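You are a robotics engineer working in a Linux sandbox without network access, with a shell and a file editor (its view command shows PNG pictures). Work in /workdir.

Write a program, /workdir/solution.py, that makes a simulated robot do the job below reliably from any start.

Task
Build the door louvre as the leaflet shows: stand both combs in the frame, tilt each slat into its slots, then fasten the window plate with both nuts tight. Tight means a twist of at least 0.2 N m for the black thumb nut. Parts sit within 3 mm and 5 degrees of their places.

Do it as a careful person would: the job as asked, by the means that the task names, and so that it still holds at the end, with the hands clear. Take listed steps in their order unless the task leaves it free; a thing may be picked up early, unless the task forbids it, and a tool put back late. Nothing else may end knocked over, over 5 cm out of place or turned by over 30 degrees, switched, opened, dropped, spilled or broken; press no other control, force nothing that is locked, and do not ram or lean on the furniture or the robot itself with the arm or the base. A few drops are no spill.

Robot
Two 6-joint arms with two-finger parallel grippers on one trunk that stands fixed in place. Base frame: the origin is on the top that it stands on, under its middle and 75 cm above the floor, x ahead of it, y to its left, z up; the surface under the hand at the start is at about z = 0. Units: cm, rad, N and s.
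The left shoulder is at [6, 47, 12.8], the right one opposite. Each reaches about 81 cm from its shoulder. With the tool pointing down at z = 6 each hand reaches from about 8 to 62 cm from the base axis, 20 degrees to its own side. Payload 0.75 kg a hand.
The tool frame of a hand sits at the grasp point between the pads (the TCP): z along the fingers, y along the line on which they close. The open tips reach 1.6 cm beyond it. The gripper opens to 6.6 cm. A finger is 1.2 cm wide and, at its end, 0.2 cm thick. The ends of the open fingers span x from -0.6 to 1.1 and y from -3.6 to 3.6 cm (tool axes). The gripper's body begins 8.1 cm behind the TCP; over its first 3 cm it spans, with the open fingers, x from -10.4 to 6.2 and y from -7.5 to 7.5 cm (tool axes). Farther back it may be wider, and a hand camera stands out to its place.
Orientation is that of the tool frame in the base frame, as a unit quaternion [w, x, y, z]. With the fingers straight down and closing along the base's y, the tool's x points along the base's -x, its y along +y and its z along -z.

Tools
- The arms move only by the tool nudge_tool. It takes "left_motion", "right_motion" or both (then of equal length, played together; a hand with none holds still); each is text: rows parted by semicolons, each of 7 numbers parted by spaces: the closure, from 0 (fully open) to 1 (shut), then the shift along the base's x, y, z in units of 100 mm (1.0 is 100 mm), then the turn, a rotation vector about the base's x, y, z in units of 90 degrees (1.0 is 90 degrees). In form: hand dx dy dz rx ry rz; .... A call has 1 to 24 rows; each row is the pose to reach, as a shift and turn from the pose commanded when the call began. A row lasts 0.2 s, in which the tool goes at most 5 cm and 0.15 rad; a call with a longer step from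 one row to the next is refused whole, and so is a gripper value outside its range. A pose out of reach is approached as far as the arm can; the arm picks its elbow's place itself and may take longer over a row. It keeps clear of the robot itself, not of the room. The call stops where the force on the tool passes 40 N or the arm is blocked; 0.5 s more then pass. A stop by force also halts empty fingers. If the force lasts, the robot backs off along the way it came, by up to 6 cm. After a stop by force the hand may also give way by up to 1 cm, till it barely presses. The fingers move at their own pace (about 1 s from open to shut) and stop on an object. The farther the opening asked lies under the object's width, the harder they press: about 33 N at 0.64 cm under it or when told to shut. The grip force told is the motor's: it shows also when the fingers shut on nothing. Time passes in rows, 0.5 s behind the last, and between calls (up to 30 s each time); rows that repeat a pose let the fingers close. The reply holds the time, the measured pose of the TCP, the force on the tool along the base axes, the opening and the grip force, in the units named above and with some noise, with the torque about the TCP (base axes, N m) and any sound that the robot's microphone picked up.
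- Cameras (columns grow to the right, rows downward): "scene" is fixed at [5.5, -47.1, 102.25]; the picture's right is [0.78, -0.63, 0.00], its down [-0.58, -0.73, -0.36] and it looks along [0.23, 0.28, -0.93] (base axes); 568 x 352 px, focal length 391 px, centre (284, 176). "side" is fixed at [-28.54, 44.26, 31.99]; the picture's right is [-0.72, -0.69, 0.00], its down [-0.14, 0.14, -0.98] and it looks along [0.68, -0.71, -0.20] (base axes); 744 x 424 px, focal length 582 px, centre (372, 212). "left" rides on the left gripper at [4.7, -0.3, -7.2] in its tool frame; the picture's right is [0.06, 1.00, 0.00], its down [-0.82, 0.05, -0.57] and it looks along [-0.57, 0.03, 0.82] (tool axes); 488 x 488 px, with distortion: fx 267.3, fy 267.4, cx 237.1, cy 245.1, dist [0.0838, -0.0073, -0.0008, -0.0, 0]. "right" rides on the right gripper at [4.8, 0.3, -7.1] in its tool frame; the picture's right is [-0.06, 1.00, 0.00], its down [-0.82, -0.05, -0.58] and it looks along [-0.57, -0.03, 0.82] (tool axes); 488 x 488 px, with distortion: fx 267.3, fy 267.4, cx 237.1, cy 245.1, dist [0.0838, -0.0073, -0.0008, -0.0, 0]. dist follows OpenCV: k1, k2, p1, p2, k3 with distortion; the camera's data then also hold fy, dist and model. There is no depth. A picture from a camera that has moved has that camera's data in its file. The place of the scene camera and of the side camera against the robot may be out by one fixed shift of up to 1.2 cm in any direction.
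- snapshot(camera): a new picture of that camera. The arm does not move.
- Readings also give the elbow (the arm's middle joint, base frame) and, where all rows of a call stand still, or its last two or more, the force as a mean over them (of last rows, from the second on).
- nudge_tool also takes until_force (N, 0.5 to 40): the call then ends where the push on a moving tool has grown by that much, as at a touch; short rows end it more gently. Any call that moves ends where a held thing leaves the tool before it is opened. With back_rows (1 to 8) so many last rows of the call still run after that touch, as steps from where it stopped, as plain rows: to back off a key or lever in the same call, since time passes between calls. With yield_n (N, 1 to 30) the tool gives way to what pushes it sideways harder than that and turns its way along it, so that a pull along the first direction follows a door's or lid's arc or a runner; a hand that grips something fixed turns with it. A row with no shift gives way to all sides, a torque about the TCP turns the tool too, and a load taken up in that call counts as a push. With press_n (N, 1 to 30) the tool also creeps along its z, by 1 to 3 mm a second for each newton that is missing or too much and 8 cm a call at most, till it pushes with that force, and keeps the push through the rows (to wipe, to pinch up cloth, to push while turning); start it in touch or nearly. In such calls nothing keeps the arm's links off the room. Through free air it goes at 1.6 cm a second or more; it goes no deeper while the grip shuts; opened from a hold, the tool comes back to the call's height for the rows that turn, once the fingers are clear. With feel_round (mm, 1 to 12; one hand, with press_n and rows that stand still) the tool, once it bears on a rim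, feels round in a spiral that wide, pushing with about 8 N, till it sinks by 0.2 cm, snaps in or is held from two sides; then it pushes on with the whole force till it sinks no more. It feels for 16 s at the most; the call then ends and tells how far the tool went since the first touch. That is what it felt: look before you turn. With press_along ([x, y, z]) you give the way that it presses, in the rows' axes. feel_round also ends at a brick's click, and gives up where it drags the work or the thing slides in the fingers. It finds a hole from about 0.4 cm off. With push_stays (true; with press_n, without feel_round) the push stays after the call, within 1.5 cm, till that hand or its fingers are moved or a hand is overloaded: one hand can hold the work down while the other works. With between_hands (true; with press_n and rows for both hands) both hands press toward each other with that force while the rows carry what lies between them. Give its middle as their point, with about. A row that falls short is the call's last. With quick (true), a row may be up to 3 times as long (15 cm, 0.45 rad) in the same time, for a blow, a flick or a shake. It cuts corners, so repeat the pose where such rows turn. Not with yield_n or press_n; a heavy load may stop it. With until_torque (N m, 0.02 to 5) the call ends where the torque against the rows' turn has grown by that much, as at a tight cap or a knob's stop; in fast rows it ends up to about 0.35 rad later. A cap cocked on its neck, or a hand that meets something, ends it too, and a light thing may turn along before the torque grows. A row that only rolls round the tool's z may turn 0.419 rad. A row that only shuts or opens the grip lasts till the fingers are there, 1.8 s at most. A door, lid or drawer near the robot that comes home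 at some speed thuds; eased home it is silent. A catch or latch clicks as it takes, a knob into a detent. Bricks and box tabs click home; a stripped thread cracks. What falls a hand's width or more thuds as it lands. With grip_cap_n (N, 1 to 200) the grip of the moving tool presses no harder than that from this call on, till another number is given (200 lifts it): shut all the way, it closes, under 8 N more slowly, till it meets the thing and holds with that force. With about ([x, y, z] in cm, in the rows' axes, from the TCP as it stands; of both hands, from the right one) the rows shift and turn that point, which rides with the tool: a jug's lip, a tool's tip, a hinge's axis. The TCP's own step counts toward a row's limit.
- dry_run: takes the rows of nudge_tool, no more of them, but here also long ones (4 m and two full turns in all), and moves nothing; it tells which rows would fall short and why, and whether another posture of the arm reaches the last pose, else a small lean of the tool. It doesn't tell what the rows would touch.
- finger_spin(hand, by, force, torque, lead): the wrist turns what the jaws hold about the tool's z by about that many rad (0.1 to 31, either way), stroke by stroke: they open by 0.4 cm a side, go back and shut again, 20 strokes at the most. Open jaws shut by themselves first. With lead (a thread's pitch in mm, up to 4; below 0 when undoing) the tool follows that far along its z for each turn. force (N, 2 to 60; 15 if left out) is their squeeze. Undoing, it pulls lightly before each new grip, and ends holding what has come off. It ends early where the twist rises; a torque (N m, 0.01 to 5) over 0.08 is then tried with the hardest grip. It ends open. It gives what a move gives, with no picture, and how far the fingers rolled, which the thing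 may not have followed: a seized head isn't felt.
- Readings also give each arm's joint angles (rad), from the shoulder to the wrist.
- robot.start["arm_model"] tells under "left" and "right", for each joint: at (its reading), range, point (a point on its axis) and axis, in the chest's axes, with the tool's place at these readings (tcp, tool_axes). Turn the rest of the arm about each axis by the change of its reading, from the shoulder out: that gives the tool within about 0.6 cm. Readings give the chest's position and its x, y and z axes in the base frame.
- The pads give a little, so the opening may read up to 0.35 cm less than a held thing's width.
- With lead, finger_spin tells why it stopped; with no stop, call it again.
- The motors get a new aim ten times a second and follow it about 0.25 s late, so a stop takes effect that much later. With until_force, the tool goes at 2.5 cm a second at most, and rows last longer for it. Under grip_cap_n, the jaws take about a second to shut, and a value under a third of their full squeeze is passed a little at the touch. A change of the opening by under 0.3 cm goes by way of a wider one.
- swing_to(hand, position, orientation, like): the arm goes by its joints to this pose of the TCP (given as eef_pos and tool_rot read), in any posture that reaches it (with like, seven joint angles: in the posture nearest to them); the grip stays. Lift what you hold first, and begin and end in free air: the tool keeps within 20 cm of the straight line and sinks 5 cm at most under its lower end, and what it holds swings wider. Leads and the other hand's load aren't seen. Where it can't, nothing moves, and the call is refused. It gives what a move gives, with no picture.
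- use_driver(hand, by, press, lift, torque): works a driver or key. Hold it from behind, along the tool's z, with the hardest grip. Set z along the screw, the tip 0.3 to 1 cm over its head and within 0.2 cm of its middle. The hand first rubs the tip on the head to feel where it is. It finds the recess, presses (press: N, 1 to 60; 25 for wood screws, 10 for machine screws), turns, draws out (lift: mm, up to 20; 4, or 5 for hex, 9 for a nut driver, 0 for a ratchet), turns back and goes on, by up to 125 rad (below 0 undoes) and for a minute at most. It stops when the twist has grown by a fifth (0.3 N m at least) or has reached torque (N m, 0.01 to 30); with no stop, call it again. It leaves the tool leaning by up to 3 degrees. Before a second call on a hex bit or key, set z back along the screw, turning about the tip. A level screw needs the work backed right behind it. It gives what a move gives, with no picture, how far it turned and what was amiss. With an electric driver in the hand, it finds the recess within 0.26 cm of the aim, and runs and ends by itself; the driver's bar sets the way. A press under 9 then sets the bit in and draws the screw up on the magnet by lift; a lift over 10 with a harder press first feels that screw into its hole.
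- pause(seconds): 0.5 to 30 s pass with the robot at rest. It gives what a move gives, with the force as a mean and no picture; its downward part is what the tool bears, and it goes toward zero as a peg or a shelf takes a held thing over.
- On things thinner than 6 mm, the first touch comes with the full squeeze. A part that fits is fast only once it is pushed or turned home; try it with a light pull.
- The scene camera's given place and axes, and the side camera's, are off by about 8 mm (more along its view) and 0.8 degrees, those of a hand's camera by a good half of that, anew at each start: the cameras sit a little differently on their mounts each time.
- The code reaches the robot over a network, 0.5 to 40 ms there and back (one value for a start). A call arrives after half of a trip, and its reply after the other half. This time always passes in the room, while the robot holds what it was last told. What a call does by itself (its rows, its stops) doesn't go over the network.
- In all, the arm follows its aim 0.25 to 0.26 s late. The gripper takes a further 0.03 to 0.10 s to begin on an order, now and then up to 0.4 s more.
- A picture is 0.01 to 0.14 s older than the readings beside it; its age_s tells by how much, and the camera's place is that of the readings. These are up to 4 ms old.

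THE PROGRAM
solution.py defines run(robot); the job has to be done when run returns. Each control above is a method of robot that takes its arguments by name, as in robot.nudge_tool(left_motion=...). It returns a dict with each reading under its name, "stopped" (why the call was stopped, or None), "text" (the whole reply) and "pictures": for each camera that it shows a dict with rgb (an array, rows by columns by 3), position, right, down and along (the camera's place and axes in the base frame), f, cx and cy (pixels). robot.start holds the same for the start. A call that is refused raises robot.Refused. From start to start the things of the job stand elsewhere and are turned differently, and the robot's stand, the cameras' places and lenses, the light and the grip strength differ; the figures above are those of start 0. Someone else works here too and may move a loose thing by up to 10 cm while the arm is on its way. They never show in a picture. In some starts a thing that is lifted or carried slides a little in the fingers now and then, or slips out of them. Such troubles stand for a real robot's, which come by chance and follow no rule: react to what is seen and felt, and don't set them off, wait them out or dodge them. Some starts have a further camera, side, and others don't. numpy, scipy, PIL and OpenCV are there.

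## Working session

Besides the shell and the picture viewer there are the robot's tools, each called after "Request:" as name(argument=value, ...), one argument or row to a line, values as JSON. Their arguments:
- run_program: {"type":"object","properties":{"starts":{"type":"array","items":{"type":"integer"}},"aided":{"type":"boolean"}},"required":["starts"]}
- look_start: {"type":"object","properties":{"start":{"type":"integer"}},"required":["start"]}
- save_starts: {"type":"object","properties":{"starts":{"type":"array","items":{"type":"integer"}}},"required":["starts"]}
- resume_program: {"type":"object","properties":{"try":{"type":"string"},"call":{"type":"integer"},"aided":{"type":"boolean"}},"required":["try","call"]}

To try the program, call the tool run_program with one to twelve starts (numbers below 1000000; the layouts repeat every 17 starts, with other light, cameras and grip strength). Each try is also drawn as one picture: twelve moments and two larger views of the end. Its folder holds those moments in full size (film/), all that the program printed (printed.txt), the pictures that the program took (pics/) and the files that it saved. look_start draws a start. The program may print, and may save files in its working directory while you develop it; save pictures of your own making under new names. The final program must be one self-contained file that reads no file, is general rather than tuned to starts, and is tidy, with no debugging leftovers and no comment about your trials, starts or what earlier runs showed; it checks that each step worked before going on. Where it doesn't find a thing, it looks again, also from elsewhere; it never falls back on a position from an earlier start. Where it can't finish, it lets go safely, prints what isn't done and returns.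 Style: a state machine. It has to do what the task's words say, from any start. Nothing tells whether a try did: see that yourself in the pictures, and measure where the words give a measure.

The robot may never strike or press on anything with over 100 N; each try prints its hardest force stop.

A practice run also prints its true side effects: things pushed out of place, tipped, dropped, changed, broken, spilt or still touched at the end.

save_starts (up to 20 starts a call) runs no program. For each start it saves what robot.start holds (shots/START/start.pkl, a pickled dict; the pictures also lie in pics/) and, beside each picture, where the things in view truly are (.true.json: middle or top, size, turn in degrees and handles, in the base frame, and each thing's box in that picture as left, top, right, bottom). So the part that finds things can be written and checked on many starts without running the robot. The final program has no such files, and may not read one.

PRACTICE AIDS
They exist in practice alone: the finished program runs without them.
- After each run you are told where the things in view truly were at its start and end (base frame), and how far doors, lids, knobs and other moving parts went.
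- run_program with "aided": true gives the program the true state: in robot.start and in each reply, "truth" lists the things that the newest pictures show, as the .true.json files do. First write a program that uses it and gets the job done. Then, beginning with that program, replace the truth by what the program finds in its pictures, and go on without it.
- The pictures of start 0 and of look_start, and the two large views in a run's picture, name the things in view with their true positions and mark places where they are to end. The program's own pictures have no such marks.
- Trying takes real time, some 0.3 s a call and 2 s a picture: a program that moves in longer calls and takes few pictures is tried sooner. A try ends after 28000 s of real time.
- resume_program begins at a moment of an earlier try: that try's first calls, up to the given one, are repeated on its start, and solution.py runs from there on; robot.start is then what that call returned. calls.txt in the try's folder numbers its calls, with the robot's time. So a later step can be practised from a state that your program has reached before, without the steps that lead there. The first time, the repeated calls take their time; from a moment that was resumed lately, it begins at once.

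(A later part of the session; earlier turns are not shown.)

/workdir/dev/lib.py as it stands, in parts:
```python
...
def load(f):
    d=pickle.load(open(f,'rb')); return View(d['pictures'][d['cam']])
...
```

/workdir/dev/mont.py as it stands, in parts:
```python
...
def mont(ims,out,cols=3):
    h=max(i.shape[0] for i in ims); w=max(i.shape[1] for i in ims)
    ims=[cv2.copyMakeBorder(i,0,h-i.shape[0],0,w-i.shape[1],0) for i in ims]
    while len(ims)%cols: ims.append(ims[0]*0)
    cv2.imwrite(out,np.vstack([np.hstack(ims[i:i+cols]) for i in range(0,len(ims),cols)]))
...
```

```bash
cd /workdir; cat src/40_bench.py dev/e1.py dev/dbg.py dev/build.py dev/lib.py dev/mont.py
```

```text
# ---------------------------------------------------------------------------------------------
# What lies where
# ---------------------------------------------------------------------------------------------

class Part:
    """A thing on the bench. While an arm holds it, grip is its pose in that tool's frame."""

    def __init__(self, name, shape, pose):
        self.name, self.shape, self.place = name, shape, pose
        self.holder, self.grip, self.known = None, None, True

    @property
    def pose(self):
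        return self.holder.pose @ self.grip if self.holder else self.place

    def give_to(self, arm):
        pose = self.pose
        self.holder, self.grip, self.place = arm, inv(arm.pose) @ pose if arm else None, pose


class Bench:
    """The parts, and the looks that keep them and the arms' calibration up to date."""

    def __init__(self, robot, body, board):
        self.robot, self.body = robot, body
        self.board, self.frame = Part("board", BOARD, board), Part("frame", FRAME, board @ FRAME_REST)
        self.plate = Part("window plate", PLATE, board @ PLATE_REST)
        self.combs = [Part("comb", COMB, board @ rest) for rest in COMB_RESTS]
        self.slats = [Part("slat", SLAT, board @ rest) for rest in SLAT_RESTS]
        self.parts = [self.board, self.frame, self.plate] + self.combs + self.slats

    def picture(self, camera):
        return View(self.robot.snapshot(camera=camera)["pictures"][camera])

    def bodies(self, view, parts):
        return [(part.shape, inv(view.camera) @ part.pose) for part in parts if part.known]

    def learn_mount(self, arm, view):
        """Finds the camera's place on the hand from where the fingers show."""
        calibration = arm.calibration
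        mount = calibration.mount()
        fit = view.fit([(finger_edges(arm.width), inv(mount))], np.eye(4), spread(0.4, 0.35), tries=120)
        if fit.good(0.85):
            calibration.learn(calibration.mount, mount @ inv(fit.pose), fit.cov + spread(0.05, 0.1))
        return fit.good(0.85)

    def look(self, arm, view=None):
        """Takes a picture with the hand's camera and calibrates the arm on the parts that lie still."""
        view = view or self.picture(arm.side)
        view.camera = arm.camera
        for hand in self.body.arms:
            block_fingers(view, inv(hand.pose) @ view.camera, hand.width)
        model = arm.calibration.camera_model(arm.joints)
        doubt = arm.calibration.doubt(model)
        still = [part for part in self.parts if not part.holder]
        held = [part for part in self.parts if part.holder]
        tries = int(np.clip(200 * np.sqrt(np.trace(doubt[:3, :3])), 20, 400))
        view.fit_of_kit = fit = view.fit(self.bodies(view, still), np.eye(4), doubt + spread(0.12, 0.25),
                                         self.bodies(view, held), tries)
        if fit.good(0.6, 120):
            arm.calibration.learn(model, view.camera @ inv(fit.pose), fit.cov + spread(0.025, 0.05))
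            view.camera = arm.camera
        return view

    def measure(self, view, part, cov, guess=None, tries=40):
        """Fits one part near a guess, with this covariance in its own frame; the fit's pose is in the world."""
        pose = inv(view.camera) @ (part.pose if guess is None else guess)
        others = self.bodies(view, [other for other in self.parts if other is not part])
        fit = view.fit([(part.shape, pose)], pose, cov, others, tries)
        fit.pose = view.camera @ fit.pose
        return fit
def edge_grip(at,depth,behind):
    return shift(at,0,depth if behind else -depth)@(rz(180) if behind else DOWN)@shift(*-TIP)
def pinch(half,depth,lean):
    return shift(0,half-depth,0)@rz(lean)@axes(-EX,-EZ,-EY)@shift(*-TIP)
def run(robot):
    robot=Spy(robot); K=shift(36.2,-24.5,0)
    body=Body(robot,K); bench=Bench(robot,body,K); L,R=body.arms
    def show(v,tag):
        cv2.imwrite('d%03d_%s.jpg'%(robot.n,tag),draw(v,bench.bodies(v,bench.parts),sc=1.5,text='%d %s'%(robot.n,tag)))
    def st(tag,a,goal=None):
        goal=a.goal if goal is None else goal
        print('%3d %5.1f %-10s %s err'%(robot.n,robot.clock,tag,a.side),gap(goal@shift(*TIP),a.pose@shift(*TIP))*D,'F',a.force,'w',a.width,a.squeeze)
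    def look(a,tag):
        c=a.camera; v=bench.look(a); f=v.fit_of_kit
        print('    look',a.side,tag,'%.2f %d'%(f.share,f.matched.sum()),f.six*D); return v
    def meas(v,part,cov,tag):
        f=bench.measure(v,part,cov); print('    meas',tag,'%.2f %d'%(f.share,f.matched.sum()),f.six*D,'sd',np.sqrt(np.diag(f.cov))*D)
        if f.good():
            if part.holder: part.grip=inv(part.holder.pose)@f.pose
            else: part.place=f.pose
        show(v,tag); return f
    def truth(name,pose):
        for cam in ('scene',):
            robot.snapshot(camera=cam)
        if robot.truth:
            T=[t for t in robot.truth if name in str(t.get('name'))] if isinstance(robot.truth,list) else robot.truth
            print('    truth',pose[:3,3],T)
    def settle(goals,tag):
        for i in range(4):
            n=robot.n; body.settle(goals,tries=1)
            if n==robot.n: break
            for a in goals: st(tag+' fix',a,goals[a])
    for a in body.arms:
        v=View(robot.start['pictures'][a.side]); print(bench.learn_mount(a,v)); v=bench.look(a,v); print(v.fit_of_kit.share,v.fit_of_kit.six*D)
    for a in body.arms:
        t=a.told; body.anchor(a); print('anchor',robot.clock,gap(t,a.told)*D,robot.last['text'][:100])
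    for pl,pr in ((shift(30,8,12)@DOWN,shift(36,-26,14)@rx(-30)@DOWN),(shift(27,0,14)@rx(-45)@DOWN,shift(34,-30,14)@rx(35)@DOWN),(shift(30,12,14)@rz(-40)@DOWN,shift(36,-24,14)@rz(-90)@DOWN)):
        body.play(L.path().swing(pl),R.path().swing(pr))
        for a in body.arms: st('tour',a); show(look(a,'tour'),'tour')
    def pick(a,part,G,half):
        T=part.pose@G
        body.play(a.path().fingers(6.6).swing(T@shift(z=-6))); st('over',a)
        v=look(a,'over'); meas(v,part,spread([.3,.3,.03],[.3,.3,3]),'over')
        T=part.pose@G
        body.play(a.path().fingers(2*half+1.4).line(T@shift(z=-2.5)).line(T,1.0)); st('down',a)
        settle({a:T},'down')
        body.grip(a,0); st('shut',a,T); part.give_to(a)
        body.play(a.path().line(shift(z=2)@T,1).line(shift(z=8)@T,3)); st('lift',a)
        v=look(a,'lift'); meas(v,part,spread([.3,.1,.3],[4,4,2]),'held')
    def hand(part,give,take,H,G,opening,half,tag):
        T=H@G
        tp=take.path().fingers(opening)
        if tag=='vee' and part.shape is COMB: tp.line(take.goal@shift(z=-4),3).swing(H@rx(40)@G@shift(z=-7))
        body.play(give.path().swing(H@inv(part.grip)),tp.swing(T@shift(z=-7))); st(tag,give); st(tag,take)
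        v=look(give,tag); meas(v,part,spread([.3,.1,.3],[4,4,2]),tag+'_give')
        v=look(take,tag); f=bench.measure(v,part,spread(.3,2)); print('    taker sees %.2f %d'%(f.share,f.matched.sum()),f.six*D); show(v,tag+'_take')
        T=part.pose@G
        body.play(take.path().line(T@shift(z=-3),2).line(T,1)); st('reach',take)
        settle({take:T},'reach')
        show(look(give,tag),tag+'_both')
        body.grip(take,0); st('shut',take,T); st('shut',give); part.give_to(take)
        body.grip(give,2*half+1.6); st('open',take,T)
        body.play(give.path().line(give.pose@shift(z=-2.5),1).line(give.pose@shift(z=-5),2)); st('back',give); st('back',take,T)
        v=look(give,tag); meas(v,part,spread(.3,2),tag+'_after')
        print('    in hand',untwist(part.grip@G)*D)
    def insert(part,S,tag,short=0):
        T=S@inv(part.grip); way=S[:3,1]
        up=lambda d: shift(*(way*d))@T
        body.play(R.path().line(shift(z=3)@R.goal),L.path().line(L.goal@shift(z=-5),3).swing(shift(28,12,18)@DOWN))
        body.play(R.path().swing(up(9)).line(up(5.2 if part.shape is COMB else 3.8))); st('pre',R)
        settle({R:R.goal},'pre')
        show(look(R,tag),tag+'_pre')
        for d in (3,2,1,0+short,short-.3):
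            body.play(R.path().line(up(d),.5),free=False); st('in %.1f'%d,R,up(d))
        show(look(R,tag),tag+'_in')
        part.give_to(None); print('    seat',untwist(inv(S)@part.pose)*D)
        body.grip(R,.8 if part.shape is SLAT else 2); st('open',R,T)
        body.play(R.path().line(shift(*(way*3.5))@R.pose,1).fingers(6.6).line(up(9),2.5)); part.place=S
        body.play(R.path().swing(shift(37,-24.5,14)@DOWN))
        v=look(R,tag); meas(v,part,spread(.2,1.5),tag+'_done'); truth(part.name,part.pose)
    F=bench.frame.pose
    for comb,x in zip(bench.combs,(GROOVE,-GROOVE)):
        pick(R,comb,edge_grip(0.05,1.0,False),2.2)
        hand(comb,R,L,shift(27,-12,13.5)@rx(90),edge_grip(4.35,1.0,True),6.0,2.2,'relay')
        hand(comb,L,R,shift(27,-12,13.5)@rx(90),pinch(2.2,2.2,0),2.5,2.2,'vee')
        insert(comb,F@shift(x,0,2.6)@axes(-EY,EZ,-EX),'comb')
    slat=bench.slats[5]; slat.place=slat.place@rx(180)
    pick(L,slat,edge_grip(3,1.0,True),1.8)
    hand(slat,L,R,shift(27,-12,13.5)@rx(90),pinch(1.8,1.1,15),2.0,1.8,'vee')
    insert(slat,F@shift(0,8.22-2.15*2,3.26)@rx(50),'slat',short=.3)
    print(robot.spent,time.time()-robot.t0,robot.clock); print(L.friction.state*1e3,R.friction.state*1e3)
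    print(L.calibration.state,R.calibration.state)
import pickle,time
np.set_printoptions(linewidth=200,suppress=True,precision=2)
D=np.array([1,1,1,57.3,57.3,57.3])
class Spy:
    """counts calls, keeps the last reply"""
    def __init__(s,robot,n=0): s.r=robot; s.n=n; s.start=robot.start; s.Refused=robot.Refused; s.truth=None; s.clock=0; s.t0=time.time(); s.spent={}
    def __getattr__(s,name):
        def call(**kw):
            t=time.time(); s.n+=1; r=getattr(s.r,name)(**kw); s.spent[name]=s.spent.get(name,0)+time.time()-t
            if r.get('truth'): s.truth=r['truth']
            s.clock=r.get('clock',s.clock); s.last=r
            if r.get('stopped'): print('  STOP',s.n,r['text'])
            elif 'sound' in r.get('text','') or 'heard' in r.get('text',''): print('  SOUND',s.n,r['text'][-200:])
            return r
        return call
def draw(v,bodies,screens=(),sc=2,text=None):
    im=cv2.resize(np.clip(v.rgb[:,:,::-1],0,255).astype(np.uint8),None,fx=sc,fy=sc,interpolation=cv2.INTER_CUBIC)
    cs,_=cv2.findContours(cv2.resize(v.blocked,None,fx=sc,fy=sc,interpolation=cv2.INTER_NEAREST),cv2.RETR_LIST,cv2.CHAIN_APPROX_NONE)
    cv2.drawContours(im,cs,-1,(200,0,200),1)
    rows=v.outline(bodies,screens) if bodies else []
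    if len(rows):
        px,n,_=v.linearise(rows,np.eye(4)); off=v.edge_offsets(px,n,2)
        for p,o,r in zip(px,off,rows):
            c=(0,255,0) if abs(o)<.5+r[6] else (0,0,255)
            cv2.circle(im,tuple(np.round(((p+.5)*sc-.5)*8).astype(int)),8,c,-1,cv2.LINE_AA,3)
    if v.rgb.shape[0]==v.rgb.shape[1]: im=np.ascontiguousarray(im[::-1,::-1])
    if text: cv2.putText(im,text,(5,18),0,.55,(0,255,255),1)
    return im
import glob,sys
s=''.join(open(f).read() for f in sorted(glob.glob('/workdir/src/*.py')))
for f in sys.argv[1:]: s+='\n\n'+open('/workdir/dev/'+f).read()
open('/workdir/solution.py','w').write(s); compile(s,'s','exec'); print(len(s.splitlines()),'lines')
import glob,pickle,time,sys,os
for _f in sorted(glob.glob('/workdir/src/*.py')):
    exec(compile(open(_f).read(),_f,'exec'))
np.set_printoptions(linewidth=200,suppress=True,precision=2)
from mont import mont
def load(f):
    d=pickle.load(open(f,'rb')); return View(d['pictures'][d['cam']])
def draw(v,bodies,screens=(),sc=2,flip=True,text=None,im=None):
    if im is None:
        im=cv2.resize(np.clip(v.rgb[:,:,::-1],0,255).astype(np.uint8),None,fx=sc,fy=sc,interpolation=cv2.INTER_CUBIC)
        cs,_=cv2.findContours(cv2.resize(v.blocked,None,fx=sc,fy=sc,interpolation=cv2.INTER_NEAREST),cv2.RETR_LIST,cv2.CHAIN_APPROX_NONE)
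        cv2.drawContours(im,cs,-1,(200,0,200),1)
    rows=v.outline(bodies,screens) if bodies else []
    if len(rows):
        px,n,_=v.linearise(rows,np.eye(4)); off=v.edge_offsets(px,n,2)
        for p,o,r in zip(px,off,rows):
            c=(0,255,0) if abs(o)<.5+r[6] else (0,0,255)
            cv2.circle(im,tuple(np.round(((p+.5)*sc-.5)*8).astype(int)),8,c,-1,cv2.LINE_AA,3)
    if flip: im=np.ascontiguousarray(im[::-1,::-1])
    if text: cv2.putText(im,text,(5,18),0,.55,(0,255,255),1)
    return im
import sys,pickle,glob,cv2,numpy as np
def mont(ims,out,cols=3):
    h=max(i.shape[0] for i in ims); w=max(i.shape[1] for i in ims)
    ims=[cv2.copyMakeBorder(i,0,h-i.shape[0],0,w-i.shape[1],0) for i in ims]
    while len(ims)%cols: ims.append(ims[0]*0)
    cv2.imwrite(out,np.vstack([np.hstack(ims[i:i+cols]) for i in range(0,len(ims),cols)]))
if __name__=='__main__':
    out=sys.argv[1]; sc=float(sys.argv[2]); cols=int(sys.argv[3]); ims=[]
    for f in sys.argv[4:]:
        if f.endswith('pkl'):
            d=pickle.load(open(f,'rb')); c=d['cam']; im=d['pictures'][c]['rgb'][:,:,::-1]
        else: im=cv2.imread(f); c='right' if ('right' in f or 'left' in f) else ''
        if c in('left','right'): im=im[::-1,::-1]
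        im=cv2.resize(np.ascontiguousarray(im),None,fx=sc,fy=sc,interpolation=cv2.INTER_CUBIC)
        cv2.putText(im,f.split('/')[-1][:-4],(5,18),0,.55,(0,0,255),1)
        ims.append(im)
    mont(ims,out,cols)
```

```bash
cd /workdir; ls runs/006_start0 | head -80; cat runs/006_start0/printed.txt | cut -c1-200 | head -220
```

```text
calls.txt
d004_tour.jpg
d005_tour.jpg
d007_tour.jpg
d008_tour.jpg
d010_tour.jpg
d011_tour.jpg
d013_over.jpg
d021_held.jpg
d024_relay_give.jpg
d025_relay_take.jpg
d031_relay_both.jpg
d035_relay_after.jpg
d037_vee_give.jpg
d038_vee_take.jpg
d042_vee_both.jpg
d046_vee_after.jpg
d049_comb_pre.jpg
d055_comb_in.jpg
d059_comb_done.jpg
d062_over.jpg
d070_held.jpg
d072_relay_give.jpg
d073_relay_take.jpg
d076_relay_both.jpg
d080_relay_after.jpg
d082_vee_give.jpg
d083_vee_take.jpg
d089_vee_both.jpg
d093_vee_after.jpg
d100_comb_pre.jpg
d106_comb_in.jpg
d110_comb_done.jpg
d113_over.jpg
d121_held.jpg
d123_vee_give.jpg
d124_vee_take.jpg
d128_vee_both.jpg
d132_vee_after.jpg
d139_slat_pre.jpg
d145_slat_in.jpg
d149_slat_done.jpg
film
film.png
pics
printed.txt
solution.py
True
0.978912319644839 [ 0.42  0.76  0.44  4.82  0.66 -2.34]
True
0.9461713419257013 [ 0.1  -0.08  0.26 -0.32 -0.06  0.2 ]
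anchor 1.4 [ 0.04 -0.07 -0.54  0.46  0.34  0.  ] clock: 1.4
left_eef_pos: [34.63, 6.68, 22.77]
left_tool_rot: [-0.01, 0.004, 1.0, 0.014]
left_force: 
anchor 2.1 [ 0.02  0.03 -0.25 -0.23  0.11  0.  ] clock: 2.1
left_eef_pos: [34.63, 6.68, 22.75]
left_tool_rot: [-0.01, 0.004, 1.0, 0.015]
left_force: 
  3   3.6 tour       left err [-0.2   0.28 -1.08  1.06  0.97  0.08] F [ 2.7 -2.5 -0.4] w 6.6 0.0
    look left tour 0.97 686 [-0.    0.03  0.1   0.07  0.02 -0.36]
  4   3.6 tour       right err [-0.18 -0.17 -0.99 -0.7   1.12  0.22] F [ 0.2 -0.4 -0.5] w 6.6 0.0
    look right tour 0.96 956 [-0.02  0.01  0.01 -0.08  0.13  0.07]
  6   7.1 tour       left err [ 0.08 -0.03 -0.01  0.38 -0.25 -0.23] F [ 1.4 -3.4  0.7] w 6.6 0.1
    look left tour 0.91 2147 [-0.12 -0.    0.1  -0.32 -0.29  0.58]
  7   7.1 tour       right err [-0.04 -0.03  0.23 -0.    0.05  0.27] F [ 3.1  0.6 -0.7] w 6.6 0.0
    look right tour 0.94 1229 [ 0.1  -0.06  0.06  0.33 -0.15 -0.45]
  9  11.4 tour       left err [-0.28  0.08 -0.26  0.19  0.7  -0.41] F [-1.8  2.7 -0.3] w 6.6 0.1
    look left tour 0.96 998 [-0.03 -0.01 -0.01 -0.03  0.04  0.14]
 10  11.4 tour       right err [ 0.09  0.04 -0.09 -0.06 -0.25  0.19] F [-2.3 -1.5 -1. ] w 6.6 0.1
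    look right tour 0.98 1423 [-0.19  0.11  0.02  0.49  0.32 -0.11]
 12  13.4 over       right err [-0.06  0.21  0.09  0.25  0.2  -0.63] F [1.7 1.8 0.9] w 6.6 0.0
    look right over 0.99 1013 [-0.05 -0.05 -0.   -0.16  0.04  0.21]
    meas over 0.99 259 [ 0.01 -0.01 -0.01  0.01 -0.09 -0.14] sd [0.01 0.01 0.02 0.29 0.13 0.06]
 14  15.5 down       right err [-0.02 -0.24 -0.12 -0.56 -0.13  0.27] F [1.5 0.  1.4] w 5.8 0.0
 15  16.3 down fix   right err [ 0.08  0.15  0.15  0.26 -0.13  0.19] F [-0.6  0.2 -1.8] w 5.8 0.1
 16  17.0 down fix   right err [-0.08 -0.06 -0.05  0.1   0.03  0.27] F [-0.3  0.8  1.4] w 5.8 0.0
 17  17.7 down fix   right err [-0.07 -0.07 -0.09 -0.23  0.35 -0.21] F [-2.2 -1.7 -0.5] w 5.8 0.1
 18  18.4 down fix   right err [ 0.08  0.11  0.08  0.42 -0.14 -0.29] F [ 2.2  0.5 -0.4] w 5.8 0.1
 19  19.9 shut       right err [ 0.05  0.08  0.13  0.26 -0.14 -0.21] F [ 2.5  1.6 -0.3] w 4.28 32.8
 20  21.4 lift       right err [-0.11 -0.03 -0.13  0.15  0.09  0.64] F [ 0.   0.4 -2.6] w 4.28 33.4
    look right lift 0.99 500 [-0.06  0.06 -0.04  0.16  0.02  0.02]
    meas held 0.91 265 [ 0.02  0.07 -0.    0.59 -0.16  0.12] sd [0.01 0.01 0.01 0.48 0.09 0.05]
 23  27.9 relay      right err [-0.05 -0.   -0.2  -0.13  0.67  0.05] F [0.2 0.8 1.1] w 4.28 32.7
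 23  27.9 relay      left err [ 0.09  0.05 -0.24  0.76  0.42  0.45] F [0.  0.3 1.9] w 6.0 0.1
    look right relay 0.82 519 [ 0.18 -0.01  0.1   0.04  0.16  0.12]
    meas relay_give 0.91 239 [  0.    -0.02   0.02   0.42 -12.72  -0.45] sd [0.01 0.01 0.02 0.52 0.11 0.12]
    look left relay 0.85 771 [-0.15  0.01  0.12  0.01  0.2   0.11]
    taker sees 0.96 167 [ 0.14  0.02  0.17 -0.5  -0.39  0.13]
 26  30.5 reach      left err [-0.03 -0.03  0.17 -0.5   0.13 -0.1 ] F [-3.   3.5  1.6] w 6.0 0.1
 27  31.3 reach fix  left err [-0.11  0.02 -0.14  0.18 -0.22 -0.34] F [ 2.1 -3.9 -1.7] w 6.0 0.1
 28  32.0 reach fix  left err [-0.09  0.01 -0.18  0.34  0.34 -0.26] F [ 1.5 -1.8 -2. ] w 6.0 0.1
 29  32.7 reach fix  left err [ 0.08 -0.01 -0.   -0.28 -0.07  0.36] F [ 2.6 -3.2 -2. ] w 6.0 0.1
 30  33.4 reach fix  left err [-0.06  0.   -0.13  0.25  0.26 -0.02] F [-0.4  0.3 -0.8] w 6.0 0.1
    look right relay 0.90 498 [ 0.02 -0.01  0.05 -0.08 -0.12 -0.02]
 32  35.1 shut       left err [-0.08 -0.01  0.04  0.22  0.01 -0.24] F [-0.2 -1.2  1.1] w 4.28 33.0
 32  35.1 shut       right err [ 0.02 -0.09 -0.29 -0.22  0.75 -0.2 ] F [-0.5  1.9  1.2] w 4.28 32.9
 33  36.4 open       left err [-0.06 -0.02  0.08  0.22  0.01 -0.24] F [ 0.6 -0.7 -0.5] w 4.28 32.8
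 34  38.0 back       right err [ 0.12  0.06  0.03  0.01 -0.24 -0.25] F [ 2.5  1.2 -1.7] w 5.98 0.1
 34  38.0 back       left err [-0.04 -0.02  0.1   0.22  0.01 -0.23] F [ 0.7 -0.6  0. ] w 4.28 33.0
    look right relay 0.86 784 [-0.04 -0.03  0.02 -0.01 -0.14  0.04]
    meas relay_after 0.93 211 [-0.06  0.02  0.01 -0.68 -0.09  0.1 ] sd [0.01 0.01 0.04 0.91 0.21 0.07]
    in hand [-0.1   0.12  0.06  0.94  0.07  0.1 ]
 36  43.1 vee        left err [-0.02 -0.01 -0.27  0.12  0.19 -0.2 ] F [ 2.6 -2.5 -2.3] w 4.28 32.9
 36  43.1 vee        right err [ 0.01 -0.08  0.21  0.14 -0.03 -0.36] F [-1.5 -2.6 -1.6] w 2.48 0.0
    look left vee 0.96 333 [-0.06  0.03 -0.05  0.12  0.02 -0.03]
    meas vee_give 0.94 203 [ 0.07  0.09  0.23 -0.67  0.42 -0.01] sd [0.01 0.01 0.02 0.63 0.14 0.07]
    look right vee 0.77 728 [-0.07 -0.12 -0.04  0.18  0.23  0.03]
    taker sees 0.95 126 [ 0.03  0.04 -0.11  0.46 -0.09 -0.01]
 39  45.7 reach      right err [ 0.21  0.03  0.1   0.05 -0.3   0.18] F [-0.5  0.7  1.5] w 2.48 0.1
 40  46.5 reach fix  right err [ 0.05 -0.04 -0.01 -0.18  0.04  0.18] F [2.  2.7 0.8] w 2.48 0.0
 41  47.2 reach fix  right err [-0.   -0.01 -0.05 -0.06  0.04  0.18] F [3.3 2.5 0.4] w 2.48 0.1
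    look left vee 0.96 337 [-0.04  0.03 -0.04  0.06  0.    0.09]
 43  48.4 shut       right err [-0.1   0.08 -0.06  0.05  0.15 -0.05] F [1.7 2.7 1.2] w 0.24 32.8
 43  48.4 shut       left err [-0.11 -0.01 -0.19  0.11  0.02 -0.2 ] F [ 0.2 -3.1 -1.3] w 4.28 32.5
 44  49.3 open       right err [-0.08  0.06 -0.06  0.05  0.04  0.06] F [ 2.   2.4 -0.2] w 0.24 33.0
 45  50.8 back       left err [ 0.07  0.02  0.21  0.12 -0.43  0.23] F [ 2.1 -2.8 -1.9] w 5.98 0.0
 45  50.8 back       right err [-0.09  0.04 -0.06  0.05  0.04  0.06] F [ 2.4  2.  -0.4] w 0.24 33.1
    look left vee 0.90 678 [ 0.01  0.02  0.02  0.03 -0.05  0.04]
    meas vee_after 0.98 171 [-0.03 -0.02  0.08  0.06  0.37 -0.01] sd [0.02 0.01 0.05 0.95 0.28 0.11]
    in hand [ 0.03 -0.16 -0.11 -0.01 -0.28 -0.41]
 48  60.0 pre        right err [ 0.03  0.02 -0.03  0.08 -0.08 -0.28] F [ 0.2 -0.5  0.6] w 0.24 32.9
    look right comb 0.90 316 [ 0.03  0.11  0.01  0.22 -0.06  0.01]
 50  61.9 in 3.0     right err [-0.15  0.01 -0.01  0.02 -0.05  0.16] F [0.2 0.5 1.7] w 0.24 33.3
 51  63.0 in 2.0     right err [-0.14 -0.03 -0.08  0.02 -0.05  0.15] F [0.1 0.7 0.4] w 0.24 33.1
 52  64.0 in 1.0     right err [-0.15 -0.03 -0.01  0.01 -0.05  0.14] F [0.4 1.6 0.3] w 0.24 33.0
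 53  65.1 in 0.0     right err [-0.13 -0.02 -0.04  0.   -0.05  0.12] F [-1.  -1.1  2.3] w 0.24 33.3
 54  65.8 in -0.3    right err [-0.12 -0.02  0.25  0.   -0.05  0.12] F [-4.9 -1.6  3. ] w 0.24 33.0
    look right comb 0.93 230 [ 0.01 -0.05 -0.01 -0.1  -0.1   0.02]
    seat [ 0.02 -0.05  0.12  0.06  0.13 -0.01]
 56  67.8 open       right err [-0.08  0.01 -0.04  0.17 -0.23  0.13] F [ 0.   0.2 -0.2] w 2.02 0.0
    look right comb 0.88 753 [-0.01 -0.05  0.   -0.26  0.01  0.01]
    meas comb_done 0.95 297 [ 0.07  0.05 -0.08 -1.06  0.44 -0.45] sd [0.03 0.08 0.06 0.63 0.44 0.56]
    truth [ 47.23 -24.57   3.85] [{'name': 'comb plate', 'centre': [47.2, -24.5, 3.8], 'size': [23.1, 4.4, 0.3], 'yaw': -90.0, 'tilt': 90, 'foot_top_z': [1.6, 6.0]}, {'name': 'comb plate', 'centre': [
 61  76.2 over       right err [-0.1   0.03  0.1  -0.17 -0.19  0.08] F [ 3.2 -0.4  0.3] w 6.6 0.0
    look right over 0.97 368 [ 0.04 -0.06  0.02  0.05  0.16  0.21]
    meas over 0.97 254 [-0.01  0.02 -0.01  0.01 -0.03 -0.07] sd [0.01 0.01 0.02 0.29 0.14 0.06]
 63  78.2 down       right err [-0.06  0.02 -0.07  0.09 -0.02  0.08] F [0.4 0.3 1.2] w 5.8 0.1
 64  79.1 down fix   right err [ 0.14  0.03 -0.03 -0.14  0.1   0.08] F [-3.   0.2  0.7] w 5.8 0.0
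 65  79.8 down fix   right err [-0.02  0.1  -0.06  0.09  0.32 -0.03] F [ 2.8 -0.5 -0.9] w 5.8 0.1
 66  80.5 down fix   right err [-0.08 -0.01 -0.04  0.33 -0.03 -0.03] F [ 2.1 -0.9 -0.9] w 5.8 0.0
 67  81.3 down fix   right err [ 0.07 -0.04  0.13  0.33 -0.26 -0.03] F [-1.2 -0.4 -1.9] w 5.8 0.0
 68  82.7 shut       right err [ 0.17 -0.08  0.15 -0.02 -0.37  0.08] F [ 1.1 -1.5  0.1] w 4.28 32.6
 69  84.0 lift       right err [-0.06  0.08 -0.08  0.02 -0.08 -0.27] F [ 0.2  0.3 -2. ] w 4.28 33.2
    look right lift 0.99 74 [ 0.03 -0.03 -0.05  0.07  0.02  0.11]
    meas held 0.95 272 [ 0.01 -0.08 -0.04  0.46 -0.16  0.09] sd [0.01 0.01 0.01 0.51 0.09 0.05]
 71  89.2 relay      right err [-0.11  0.02 -0.27 -0.24  0.38  0.16] F [-0.1 -0.2  0.4] w 4.28 32.8
 71  89.2 relay      left err [-0.21 -0.09 -0.4   0.48  0.02 -0.45] F [ 0.  -0.4  1.3] w 5.98 0.1
    look right relay 0.83 458 [ 0.03 -0.02  0.03  0.01 -0.07 -0.01]
    meas relay_give 0.91 240 [ 0.01 -0.01 -0.06 -0.1  -4.1   0.14] sd [0.01 0.01 0.02 0.57 0.11 0.07]
    look left relay 0.86 800 [0.02 0.02 0.02 0.13 0.01 0.1 ]
    taker sees 0.99 169 [ 0.03 -0.01  0.23 -0.43  0.13 -0.03]
 74  91.9 reach      left err [ 0.04  0.01  0.16 -0.29  0.23  0.05] F [-1.4  3.3  0.6] w 5.98 0.1
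 75  92.7 reach fix  left err [ 0.01  0.    0.03 -0.05  0.12 -0.19] F [-2.6  3.9  1. ] w 5.98 0.0
    look right relay 0.89 466 [ 0.02 -0.01  0.02 -0.   -0.03 -0.  ]
 77  94.6 shut       left err [ 0.02 -0.06 -0.04  0.04  0.28 -0.03] F [-1.4  4.7  0.4] w 4.28 33.1
 77  94.6 shut       right err [-0.13 -0.01 -0.34 -0.41  0.54  0.16] F [-0.5 -1.2  0.4] w 4.28 32.7
 78  95.6 open       left err [-0.02 -0.06 -0.11  0.27  0.09 -0.18] F [-1.5  3.7  0.1] w 4.28 33.2
 79  97.1 back       right err [ 0.08  0.03  0.24  0.52 -0.34 -0.01] F [ 2.1  0.9 -1.9] w 5.98 0.0
 79  97.1 back       left err [-0.01 -0.08 -0.1   0.27  0.09 -0.18] F [-1.8  2.5  0.7] w 4.28 33.0
    look right relay 0.85 765 [-0.03 -0.    0.01 -0.02  0.07  0.11]
    meas relay_after 0.86 189 [-0.04  0.01 -0.02 -0.16 -0.24  0.01] sd [0.02 0.01 0.04 0.94 0.21 0.08]
    in hand [ 0.08  0.04 -0.03  0.34  0.21  0.14]
 81 102.2 vee        left err [ 0.05  0.11 -0.34  0.42  0.06  0.13] F [ 2.1 -3.8 -2.9] w 4.28 32.6
 81 102.2 vee        right err [ 0.05  0.06  0.19  0.35 -0.27 -0.25] F [-0.6 -3.  -2.1] w 2.48 0.0
    look left vee 0.92 387 [-0.08  0.04 -0.03 -0.06  0.04 -0.05]
    meas vee_give 0.93 199 [ 0.06  0.01  0.22 -1.06  0.53 -0.06] sd [0.01 0.01 0.02 0.62 0.14 0.07]
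    look right vee 0.79 783 [-0.04 -0.02  0.02 -0.03  0.11 -0.05]
    taker sees 0.98 130 [ 0.01  0.04 -0.1   0.49 -0.09 -0.  ]
 84 104.9 reach      right err [ 0.07 -0.03  0.13 -0.06  0.2   0.12] F [0.2 0.  0.6] w 2.48 0.1
 85 105.6 reach fix  right err [ 0.04 -0.02 -0.07  0.06 -0.15  0.11] F [2.1 2.1 0.6] w 2.48 0.1
 86 106.3 reach fix  right err [-0.11 -0.03 -0.06  0.05  0.08 -0.  ] F [-2.3 -2.7 -1.7] w 2.48 0.0
 87 107.3 reach fix  right err [ 0.    0.05  0.06  0.06 -0.04  0.  ] F [-1.3 -3.5 -1.2] w 2.48 0.0
 88 108.0 reach fix  right err [-0.03 -0.02 -0.12 -0.18  0.08 -0.12] F [0.4 0.1 2. ] w 2.48 0.0
    look left vee 0.91 391 [-0.06  0.01 -0.03 -0.04  0.04 -0.07]
 90 109.4 shut       right err [-0.1  -0.01 -0.15 -0.18  0.07 -0.12] F [-0.7  0.8  0.8] w 0.24 33.0
 90 109.4 shut       left err [-0.1   0.09 -0.28  0.41  0.05 -0.03] F [ 1.9 -3.6 -4.3] w 4.28 33.3
 91 110.3 open       right err [-0.12 -0.1  -0.18 -0.41  0.07 -0.12] F [-0.2 -0.8  0.7] w 0.24 33.0
 92 112.0 back       left err [ 0.05 -0.04  0.18  0.03 -0.16  0.  ] F [ 2.4 -2.2 -2.4] w 5.98 0.0
 92 112.0 back       right err [-0.11 -0.11 -0.2  -0.41  0.07 -0.12] F [ 0.1 -0.1  0.3] w 0.24 32.6
    look left vee 0.89 800 [-0.18  0.02 -0.05 -0.15  0.41 -0.05]
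    meas vee_after 0.98 169 [ 0.   -0.03  0.15 -0.32  0.59  0.01] sd [0.02 0.01 0.05 0.93 0.28 0.11]
    in hand [ 0.05 -0.15 -0.17  0.13 -0.09 -0.55]
 95 121.3 pre        right err [-0.02  0.09 -0.02  0.22  0.02 -0.21] F [-0.1  0.7 -1. ] w 0.24 32.7
 96 122.0 pre fix    right err [ 0.09 -0.11 -0.1  -0.26 -0.14 -0.05] F [-0.9  0.2 -0.5] w 0.24 33.6
 97 122.7 pre fix    right err [-0.12  0.03  0.01 -0.1   0.18  0.12] F [ 0.5  0.2 -2.9] w 0.24 33.2
 98 123.5 pre fix    right err [-0.06  0.04  0.03  0.06  0.02  0.28] F [ 1.1  0.3 -2.8] w 0.24 33.1
 99 124.2 pre fix    right err [ 0.1   0.11  0.08  0.22 -0.47  0.12] F [ 0.  -0.1 -0.4] w 0.24 32.7
    look right comb 0.88 439 [ 0.04 -0.03  0.02 -0.12 -0.03 -0.01]
101 126.0 in 3.0     right err [ 0.04 -0.06  0.12  0.22 -0.15 -0.23] F [-0.9 -0.8  3.2] w 0.24 33.1
102 127.2 in 2.0     right err [ 0.13  0.01  0.27  0.21 -0.32 -0.41] F [-0.8 -0.2  5. ] w 0.24 32.8
103 128.3 in 1.0     right err [ 0.13  0.03  1.13  0.28 -0.89 -0.09] F [-6.3 -4.1 20. ] w 0.24 33.2
104 129.8 in 0.0     right err [ 0.21  0.05  2.09  1.01 -1.14 -0.25] F [-12.1  -8.6  36.9] w 0.24 33.2
  STOP 105 clock: 130.4
left_eef_pos: [27.83, 12.34, 18.44]
left_tool_rot: [-0.039, -0.033, 0.999, -0.015]
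left_force: [0.5, -1.6, -0.1]
left_ft_torque: [-0.01, -0.04, 0.03]
left_gripper_width: 5.98
left_grasp_force: 0.1
left_joint angles: [0.969, 0.187, 0.0, 1.478, 0.082, 1.494, 1.026]
left_elbow: [12.51, 37.6, 41.22]
right_eef_pos: [37.95, -24.65, 7.6]
right_tool_rot: [0.006, 0.711, 0.702, 0.02]
right_force: [0.1, 0.8, 3.4]
right_ft_torque: [0.07, 0.03, -0.06]
right_gripper_width: 0.24
right_grasp_force: 32.5
right_joint angles: [0.613, 0.187, 0.0, 1.855, -0.003, 1.058, 2.197]
right_elbow: [15.28, -40.39, 41.2]
right joints allow a turn about the tool's z of: [0.873, -5.236]
chest position: [-0.0, 0.0, 12.8]
chest axes: [[1.0, 0.0001, 0.0001], [-0.0001, 1.0, 0.0], [-0.0001, 0.0, 1.0]]
stops so far: 1, the hardest at 40 N
stopped in row 1 (right hand): the force on the tool passed its limit at 40 N (the readings are from after the stop); the commanded pose is now the measured one
105 130.4 in -0.3    right err [ 0.21  0.06  2.44  0.93 -1.22 -0.34] F [0.1 0.8 3.4] w 0.24 32.5
    look right comb 0.85 299 [ 0.03 -0.02  0.03 -0.12 -0.02 -0.06]
    seat [-0.06  2.13 -0.21  1.23 -0.34 -0.94]
107 131.7 open       right err [ 0.27  0.03  2.17  0.86 -1.31 -0.26] F [-0.1 -0.3 -0.2] w 2.04 0.1
    look right comb 0.69 827 [ 0.02  0.07  0.03  0.01 -0.12  0.02]
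    meas comb_done 0.29 116 [-0.08  0.11 -0.13 -0.48  0.11 -0.04] sd [0.06 0.13 0.04 0.38 0.31 1.01]
    truth [ 37.65 -24.5    3.8 ] [{'name': 'comb plate', 'centre': [47.2, -24.5, 3.8], 'size': [23.1, 4.4, 0.3], 'yaw': -90.0, 'tilt': 90, 'foot_top_z': [1.6, 6.0]}, {'name': 'comb plate', 'centre': [
112 138.3 over       left err [ 0.11  0.03 -0.62  0.98  0.28 -0.35] F [-3.4  3.9 -0.2] w 6.58 0.0
    look left over 0.99 591 [ 0.01  0.01  0.02 -0.07  0.02 -0.06]
    meas over 1.00 92 [ 0.02 -0.   -0.01 -0.    0.01 -0.03] sd [0.02 0.01 0.02 0.3  0.29 0.13]
114 140.2 down       left err [-0.05 -0.14 -0.12 -0.43  0.35  0.51] F [ 0.1 -0.5  1.5] w 4.98 0.1
115 140.9 down fix   left err [-0.    0.28 -0.3   0.61  0.14 -0.18] F [ 3.  -4.1 -0.4] w 4.98 0.1
116 141.7 down fix   left err [-0.01 -0.09  0.07 -0.21 -0.1   0.18] F [ 0.8 -0.9 -1.9] w 4.98 0.0
117 142.4 down fix   left err [-0.08 -0.05  0.11 -0.19  0.13 -0.27] F [-2.3  2.5  0.2] w 4.98 0.0
118 143.1 down fix   left err [-0.11  0.12  0.    0.27  0.25 -0.38] F [-2.4  3.5  0.7] w 4.98 0.1
119 144.2 shut       left err [-0.06  0.08  0.02  0.15  0.13 -0.04] F [-1.5  2.2  0. ] w 3.49 33.6
120 145.6 lift       left err [-0.07  0.14 -0.2   0.16  0.04  0.16] F [-0.4  0.8 -1.1] w 3.49 32.3
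    look left lift 1.00 418 [ 0.04  0.02 -0.    0.06 -0.14 -0.11]
    meas held 0.89 59 [ 0.02 -0.07 -0.01 -0.36  0.25 -0.8 ] sd [0.07 0.01 0.02 1.23 0.74 0.15]
122 150.7 vee        left err [-0.16  0.1   0.11 -0.18  0.04 -0.96] F [1.6 0.9 0.9] w 3.49 32.7
122 150.7 vee        right err [0.07 0.23 0.06 0.45 0.23 0.48] F [-0.6  1.3 -1.5] w 2.06 0.1
    look left vee 0.85 495 [ 0.03  0.02 -0.08 -0.07 -0.04  0.08]
    meas vee_give 0.97 64 [-0.1   0.01 -0.06 -0.7   0.11  0.09] sd [0.07 0.01 0.02 1.27 0.73 0.14]
    look right vee 0.63 787 [-0.    0.    0.02 -0.06 -0.03  0.  ]
    taker sees 0.99 88 [-0.    0.01  0.02  1.26 -0.34 -0.03]
125 153.0 reach      right err [-0.05 -0.18 -0.09 -0.07 -0.19  0.47] F [-0.4 -0.2  0.8] w 2.06 0.1
126 153.7 reach fix  right err [-0.03 -0.06 -0.13 -0.12  0.15  0.  ] F [-0.3 -2.5 -1.4] w 2.06 0.0
127 154.5 reach fix  right err [ 0.01 -0.01 -0.01 -0.01  0.03  0.02] F [ 0.2  0.1 -1.8] w 2.06 0.1
    look left vee 0.84 466 [ 0.04 -0.02 -0.1  -0.06 -0.16  0.12]
129 155.6 shut       right err [ 0.06  0.    0.08 -0.09 -0.08 -0.22] F [ 0.8 -0.6 -0.2] w 0.09 32.3
129 155.6 shut       left err [-0.16  0.11 -0.01 -0.1   0.12 -0.89] F [1.3 2.2 1.4] w 3.49 33.3
130 156.5 open       right err [ 0.05  0.06  0.1   0.12 -0.2  -0.08] F [0.5 1.6 0. ] w 0.09 32.5
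131 158.1 back       left err [ 0.01 -0.04 -0.09 -0.13  0.18 -0.16] F [ 2.5 -3.2 -1.8] w 5.19 0.0
131 158.1 back       right err [ 0.05  0.08  0.13  0.23 -0.2  -0.06] F [0.1 1.6 0.5] w 0.09 32.0
    look left vee 0.67 764 [-0.02 -0.02 -0.03 -0.06 -0.03 -0.08]
    meas vee_after 0.99 79 [ 0.01  0.06 -0.07 -0.32  0.   -0.03] sd [0.05 0.01 0.05 1.49 0.97 0.15]
    in hand [ 0.08  0.08  0.12  0.07  0.19 -0.32]
134 166.6 pre        right err [ 0.24  0.13  0.06  0.03 -0.17 -0.13] F [ 4.4  4.2 -0.2] w 0.09 32.8
135 167.3 pre fix    right err [ 0.22 -0.03 -0.05  0.03 -0.46  0.09] F [7.6 4.7 0.3] w 0.09 32.5
136 168.1 pre fix    right err [ 0.18 -0.06  0.02 -0.12 -0.37  0.04] F [ 3.9  0.1 -1.2] w 0.09 32.8
137 168.8 pre fix    right err [ 0.16 -0.06  0.03  0.02 -0.35  0.05] F [ 4.  -0.1 -1.9] w 0.09 32.1
138 169.5 pre fix    right err [-0.58  0.3   0.06 -0.27  0.4   0.11] F [-3.2 -3.  -1.2] w 0.09 32.2
    look right slat 0.77 492 [ 0.08  0.03  0.04  0.1  -0.21 -0.1 ]
140 170.8 in 3.0     right err [-0.26  0.05 -0.24 -0.39  0.62  0.13] F [2.6 5.3 0. ] w 0.09 32.2
141 171.7 in 2.0     right err [-0.31  0.06 -0.23 -0.4   0.6   0.12] F [ 2.9  3.7 -0.4] w 0.09 32.7
142 172.6 in 1.0     right err [-0.29  0.   -0.21 -0.24  0.46  0.05] F [ 2.3  3.2 -0.3] w 0.09 32.4
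143 173.6 in 0.3     right err [-0.44  0.17 -0.05 -0.17  0.43  0.31] F [2.3 4.3 0.7] w 0.09 32.6
144 174.5 in 0.0     right err [-0.42  0.31  0.2   0.19  0.17  0.57] F [2.  5.2 2. ] w 0.09 33.0
    look right slat 0.58 301 [ 0.04  0.01 -0.03 -0.1  -0.16 -0.02]
    seat [-0.41  0.35 -0.12  0.19  0.54  0.23]
146 176.6 open       right err [-0.4   0.34  0.16  0.4   0.18  0.6 ] F [ 0.3  0.7 -0.2] w 0.77 0.1
    look right slat 0.71 855 [-0.02  0.02  0.01  0.06  0.08  0.07]
```

View /workdir/start0/pics/000_scene.png

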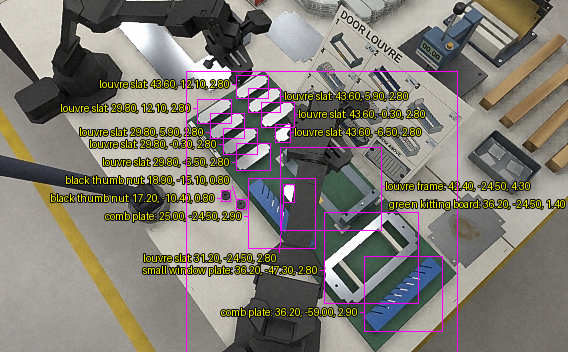

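View /workdir/start0/pics/000_side.png

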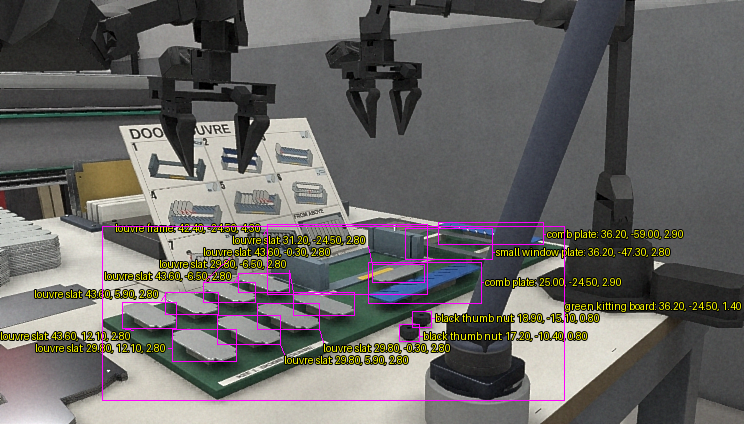

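```bash
cd /workdir/runs/006_start0; python3 ../../dev/mont.py ../../v/a.png 0.6 4 d021_held.jpg d024_relay_give.jpg d025_relay_take.jpg d037_vee_give.jpg d038_vee_take.jpg d046_vee_after.jpg d049_comb_pre.jpg d059_comb_done.jpg d121_held.jpg d124_vee_take.jpg d132_vee_after.jpg d139_slat_pre.jpg; ls ../../v | head -80; ls ../004_start0 ../003_start0 | head -80
```

```text
a.png
b.png
../003_start0:
calls.txt
film
film.png
pics
printed.txt
snap_000_leaf.pkl
snap_001_leaf.pkl
snap_002_leaf.pkl
snap_003_leaf.pkl
snap_004_leaf.pkl
snap_005_leaf.pkl
snap_006_frame.pkl
snap_007_frameL.pkl
snap_008_frameR.pkl
snap_009_wallL.pkl
snap_010_wallR.pkl
snap_011_comb.pkl
snap_012_combL.pkl
snap_013_combR.pkl
snap_014_plate.pkl
snap_015_plateF.pkl
snap_016_plateN.pkl
snap_017_comb2.pkl
snap_018_scene.pkl
snap_019_side.pkl
solution.py

../004_start0:
calls.txt
film
film.png
pics
printed.txt
rec.pkl
snap_000_nut.pkl
snap_001_nut.pkl
snap_002_fing6.60.pkl
snap_003_fing5.00.pkl
snap_004_fing3.60.pkl
snap_005_fing2.30.pkl
snap_006_fing1.00.pkl
snap_007_fing0.00.pkl
snap_008_grip.pkl
snap_009_grip.pkl
snap_010_side.pkl
snap_011_grip.pkl
snap_012_grip.pkl
solution.py
```

View /workdir/v/a.png

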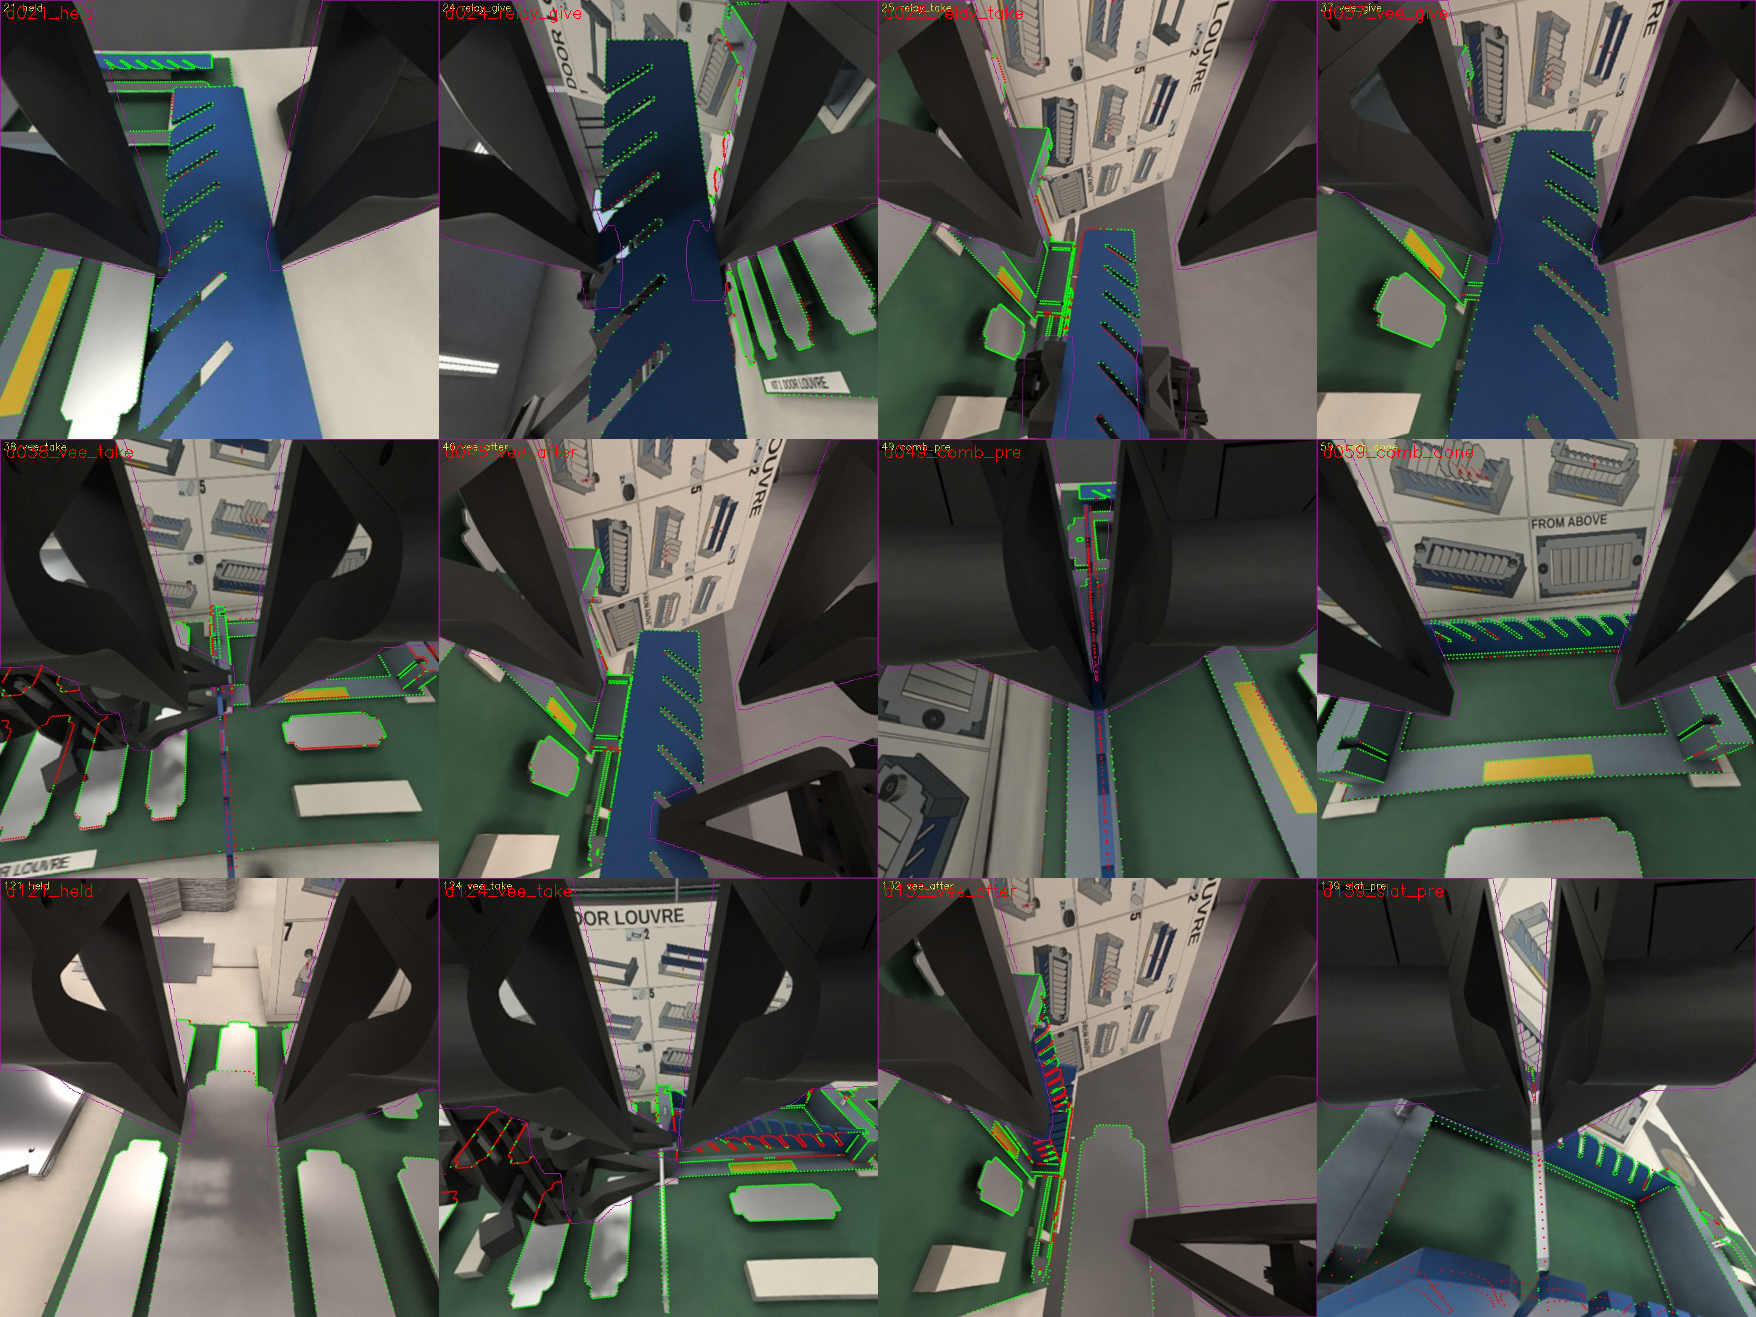

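```bash
cd /workdir/dev; cat > t1.py <<'E'
from lib import *
ims=[]
for f in ['004_start0/snap_000_nut','004_start0/snap_001_nut','003_start0/snap_009_wallL','003_start0/snap_010_wallR','004_start0/snap_010_side','003_start0/snap_003_leaf']:
    d=pickle.load(open('/workdir/runs/%s.pkl'%f,'rb')); im=d['pictures'][d['cam']]['rgb'][:,:,::-1]
    if im.shape[0]==im.shape[1]: im=im[::-1,::-1]
    else: im=im[:,128:616]
    im=(255*(im/255.)**0.7).astype(np.uint8)
    ims.append(cv2.resize(np.ascontiguousarray(im),None,fx=1.3,fy=1.3,interpolation=cv2.INTER_CUBIC))
mont(ims,'/workdir/v/a.png',3)
E
python3 t1.py
```

```text
(no output)
```

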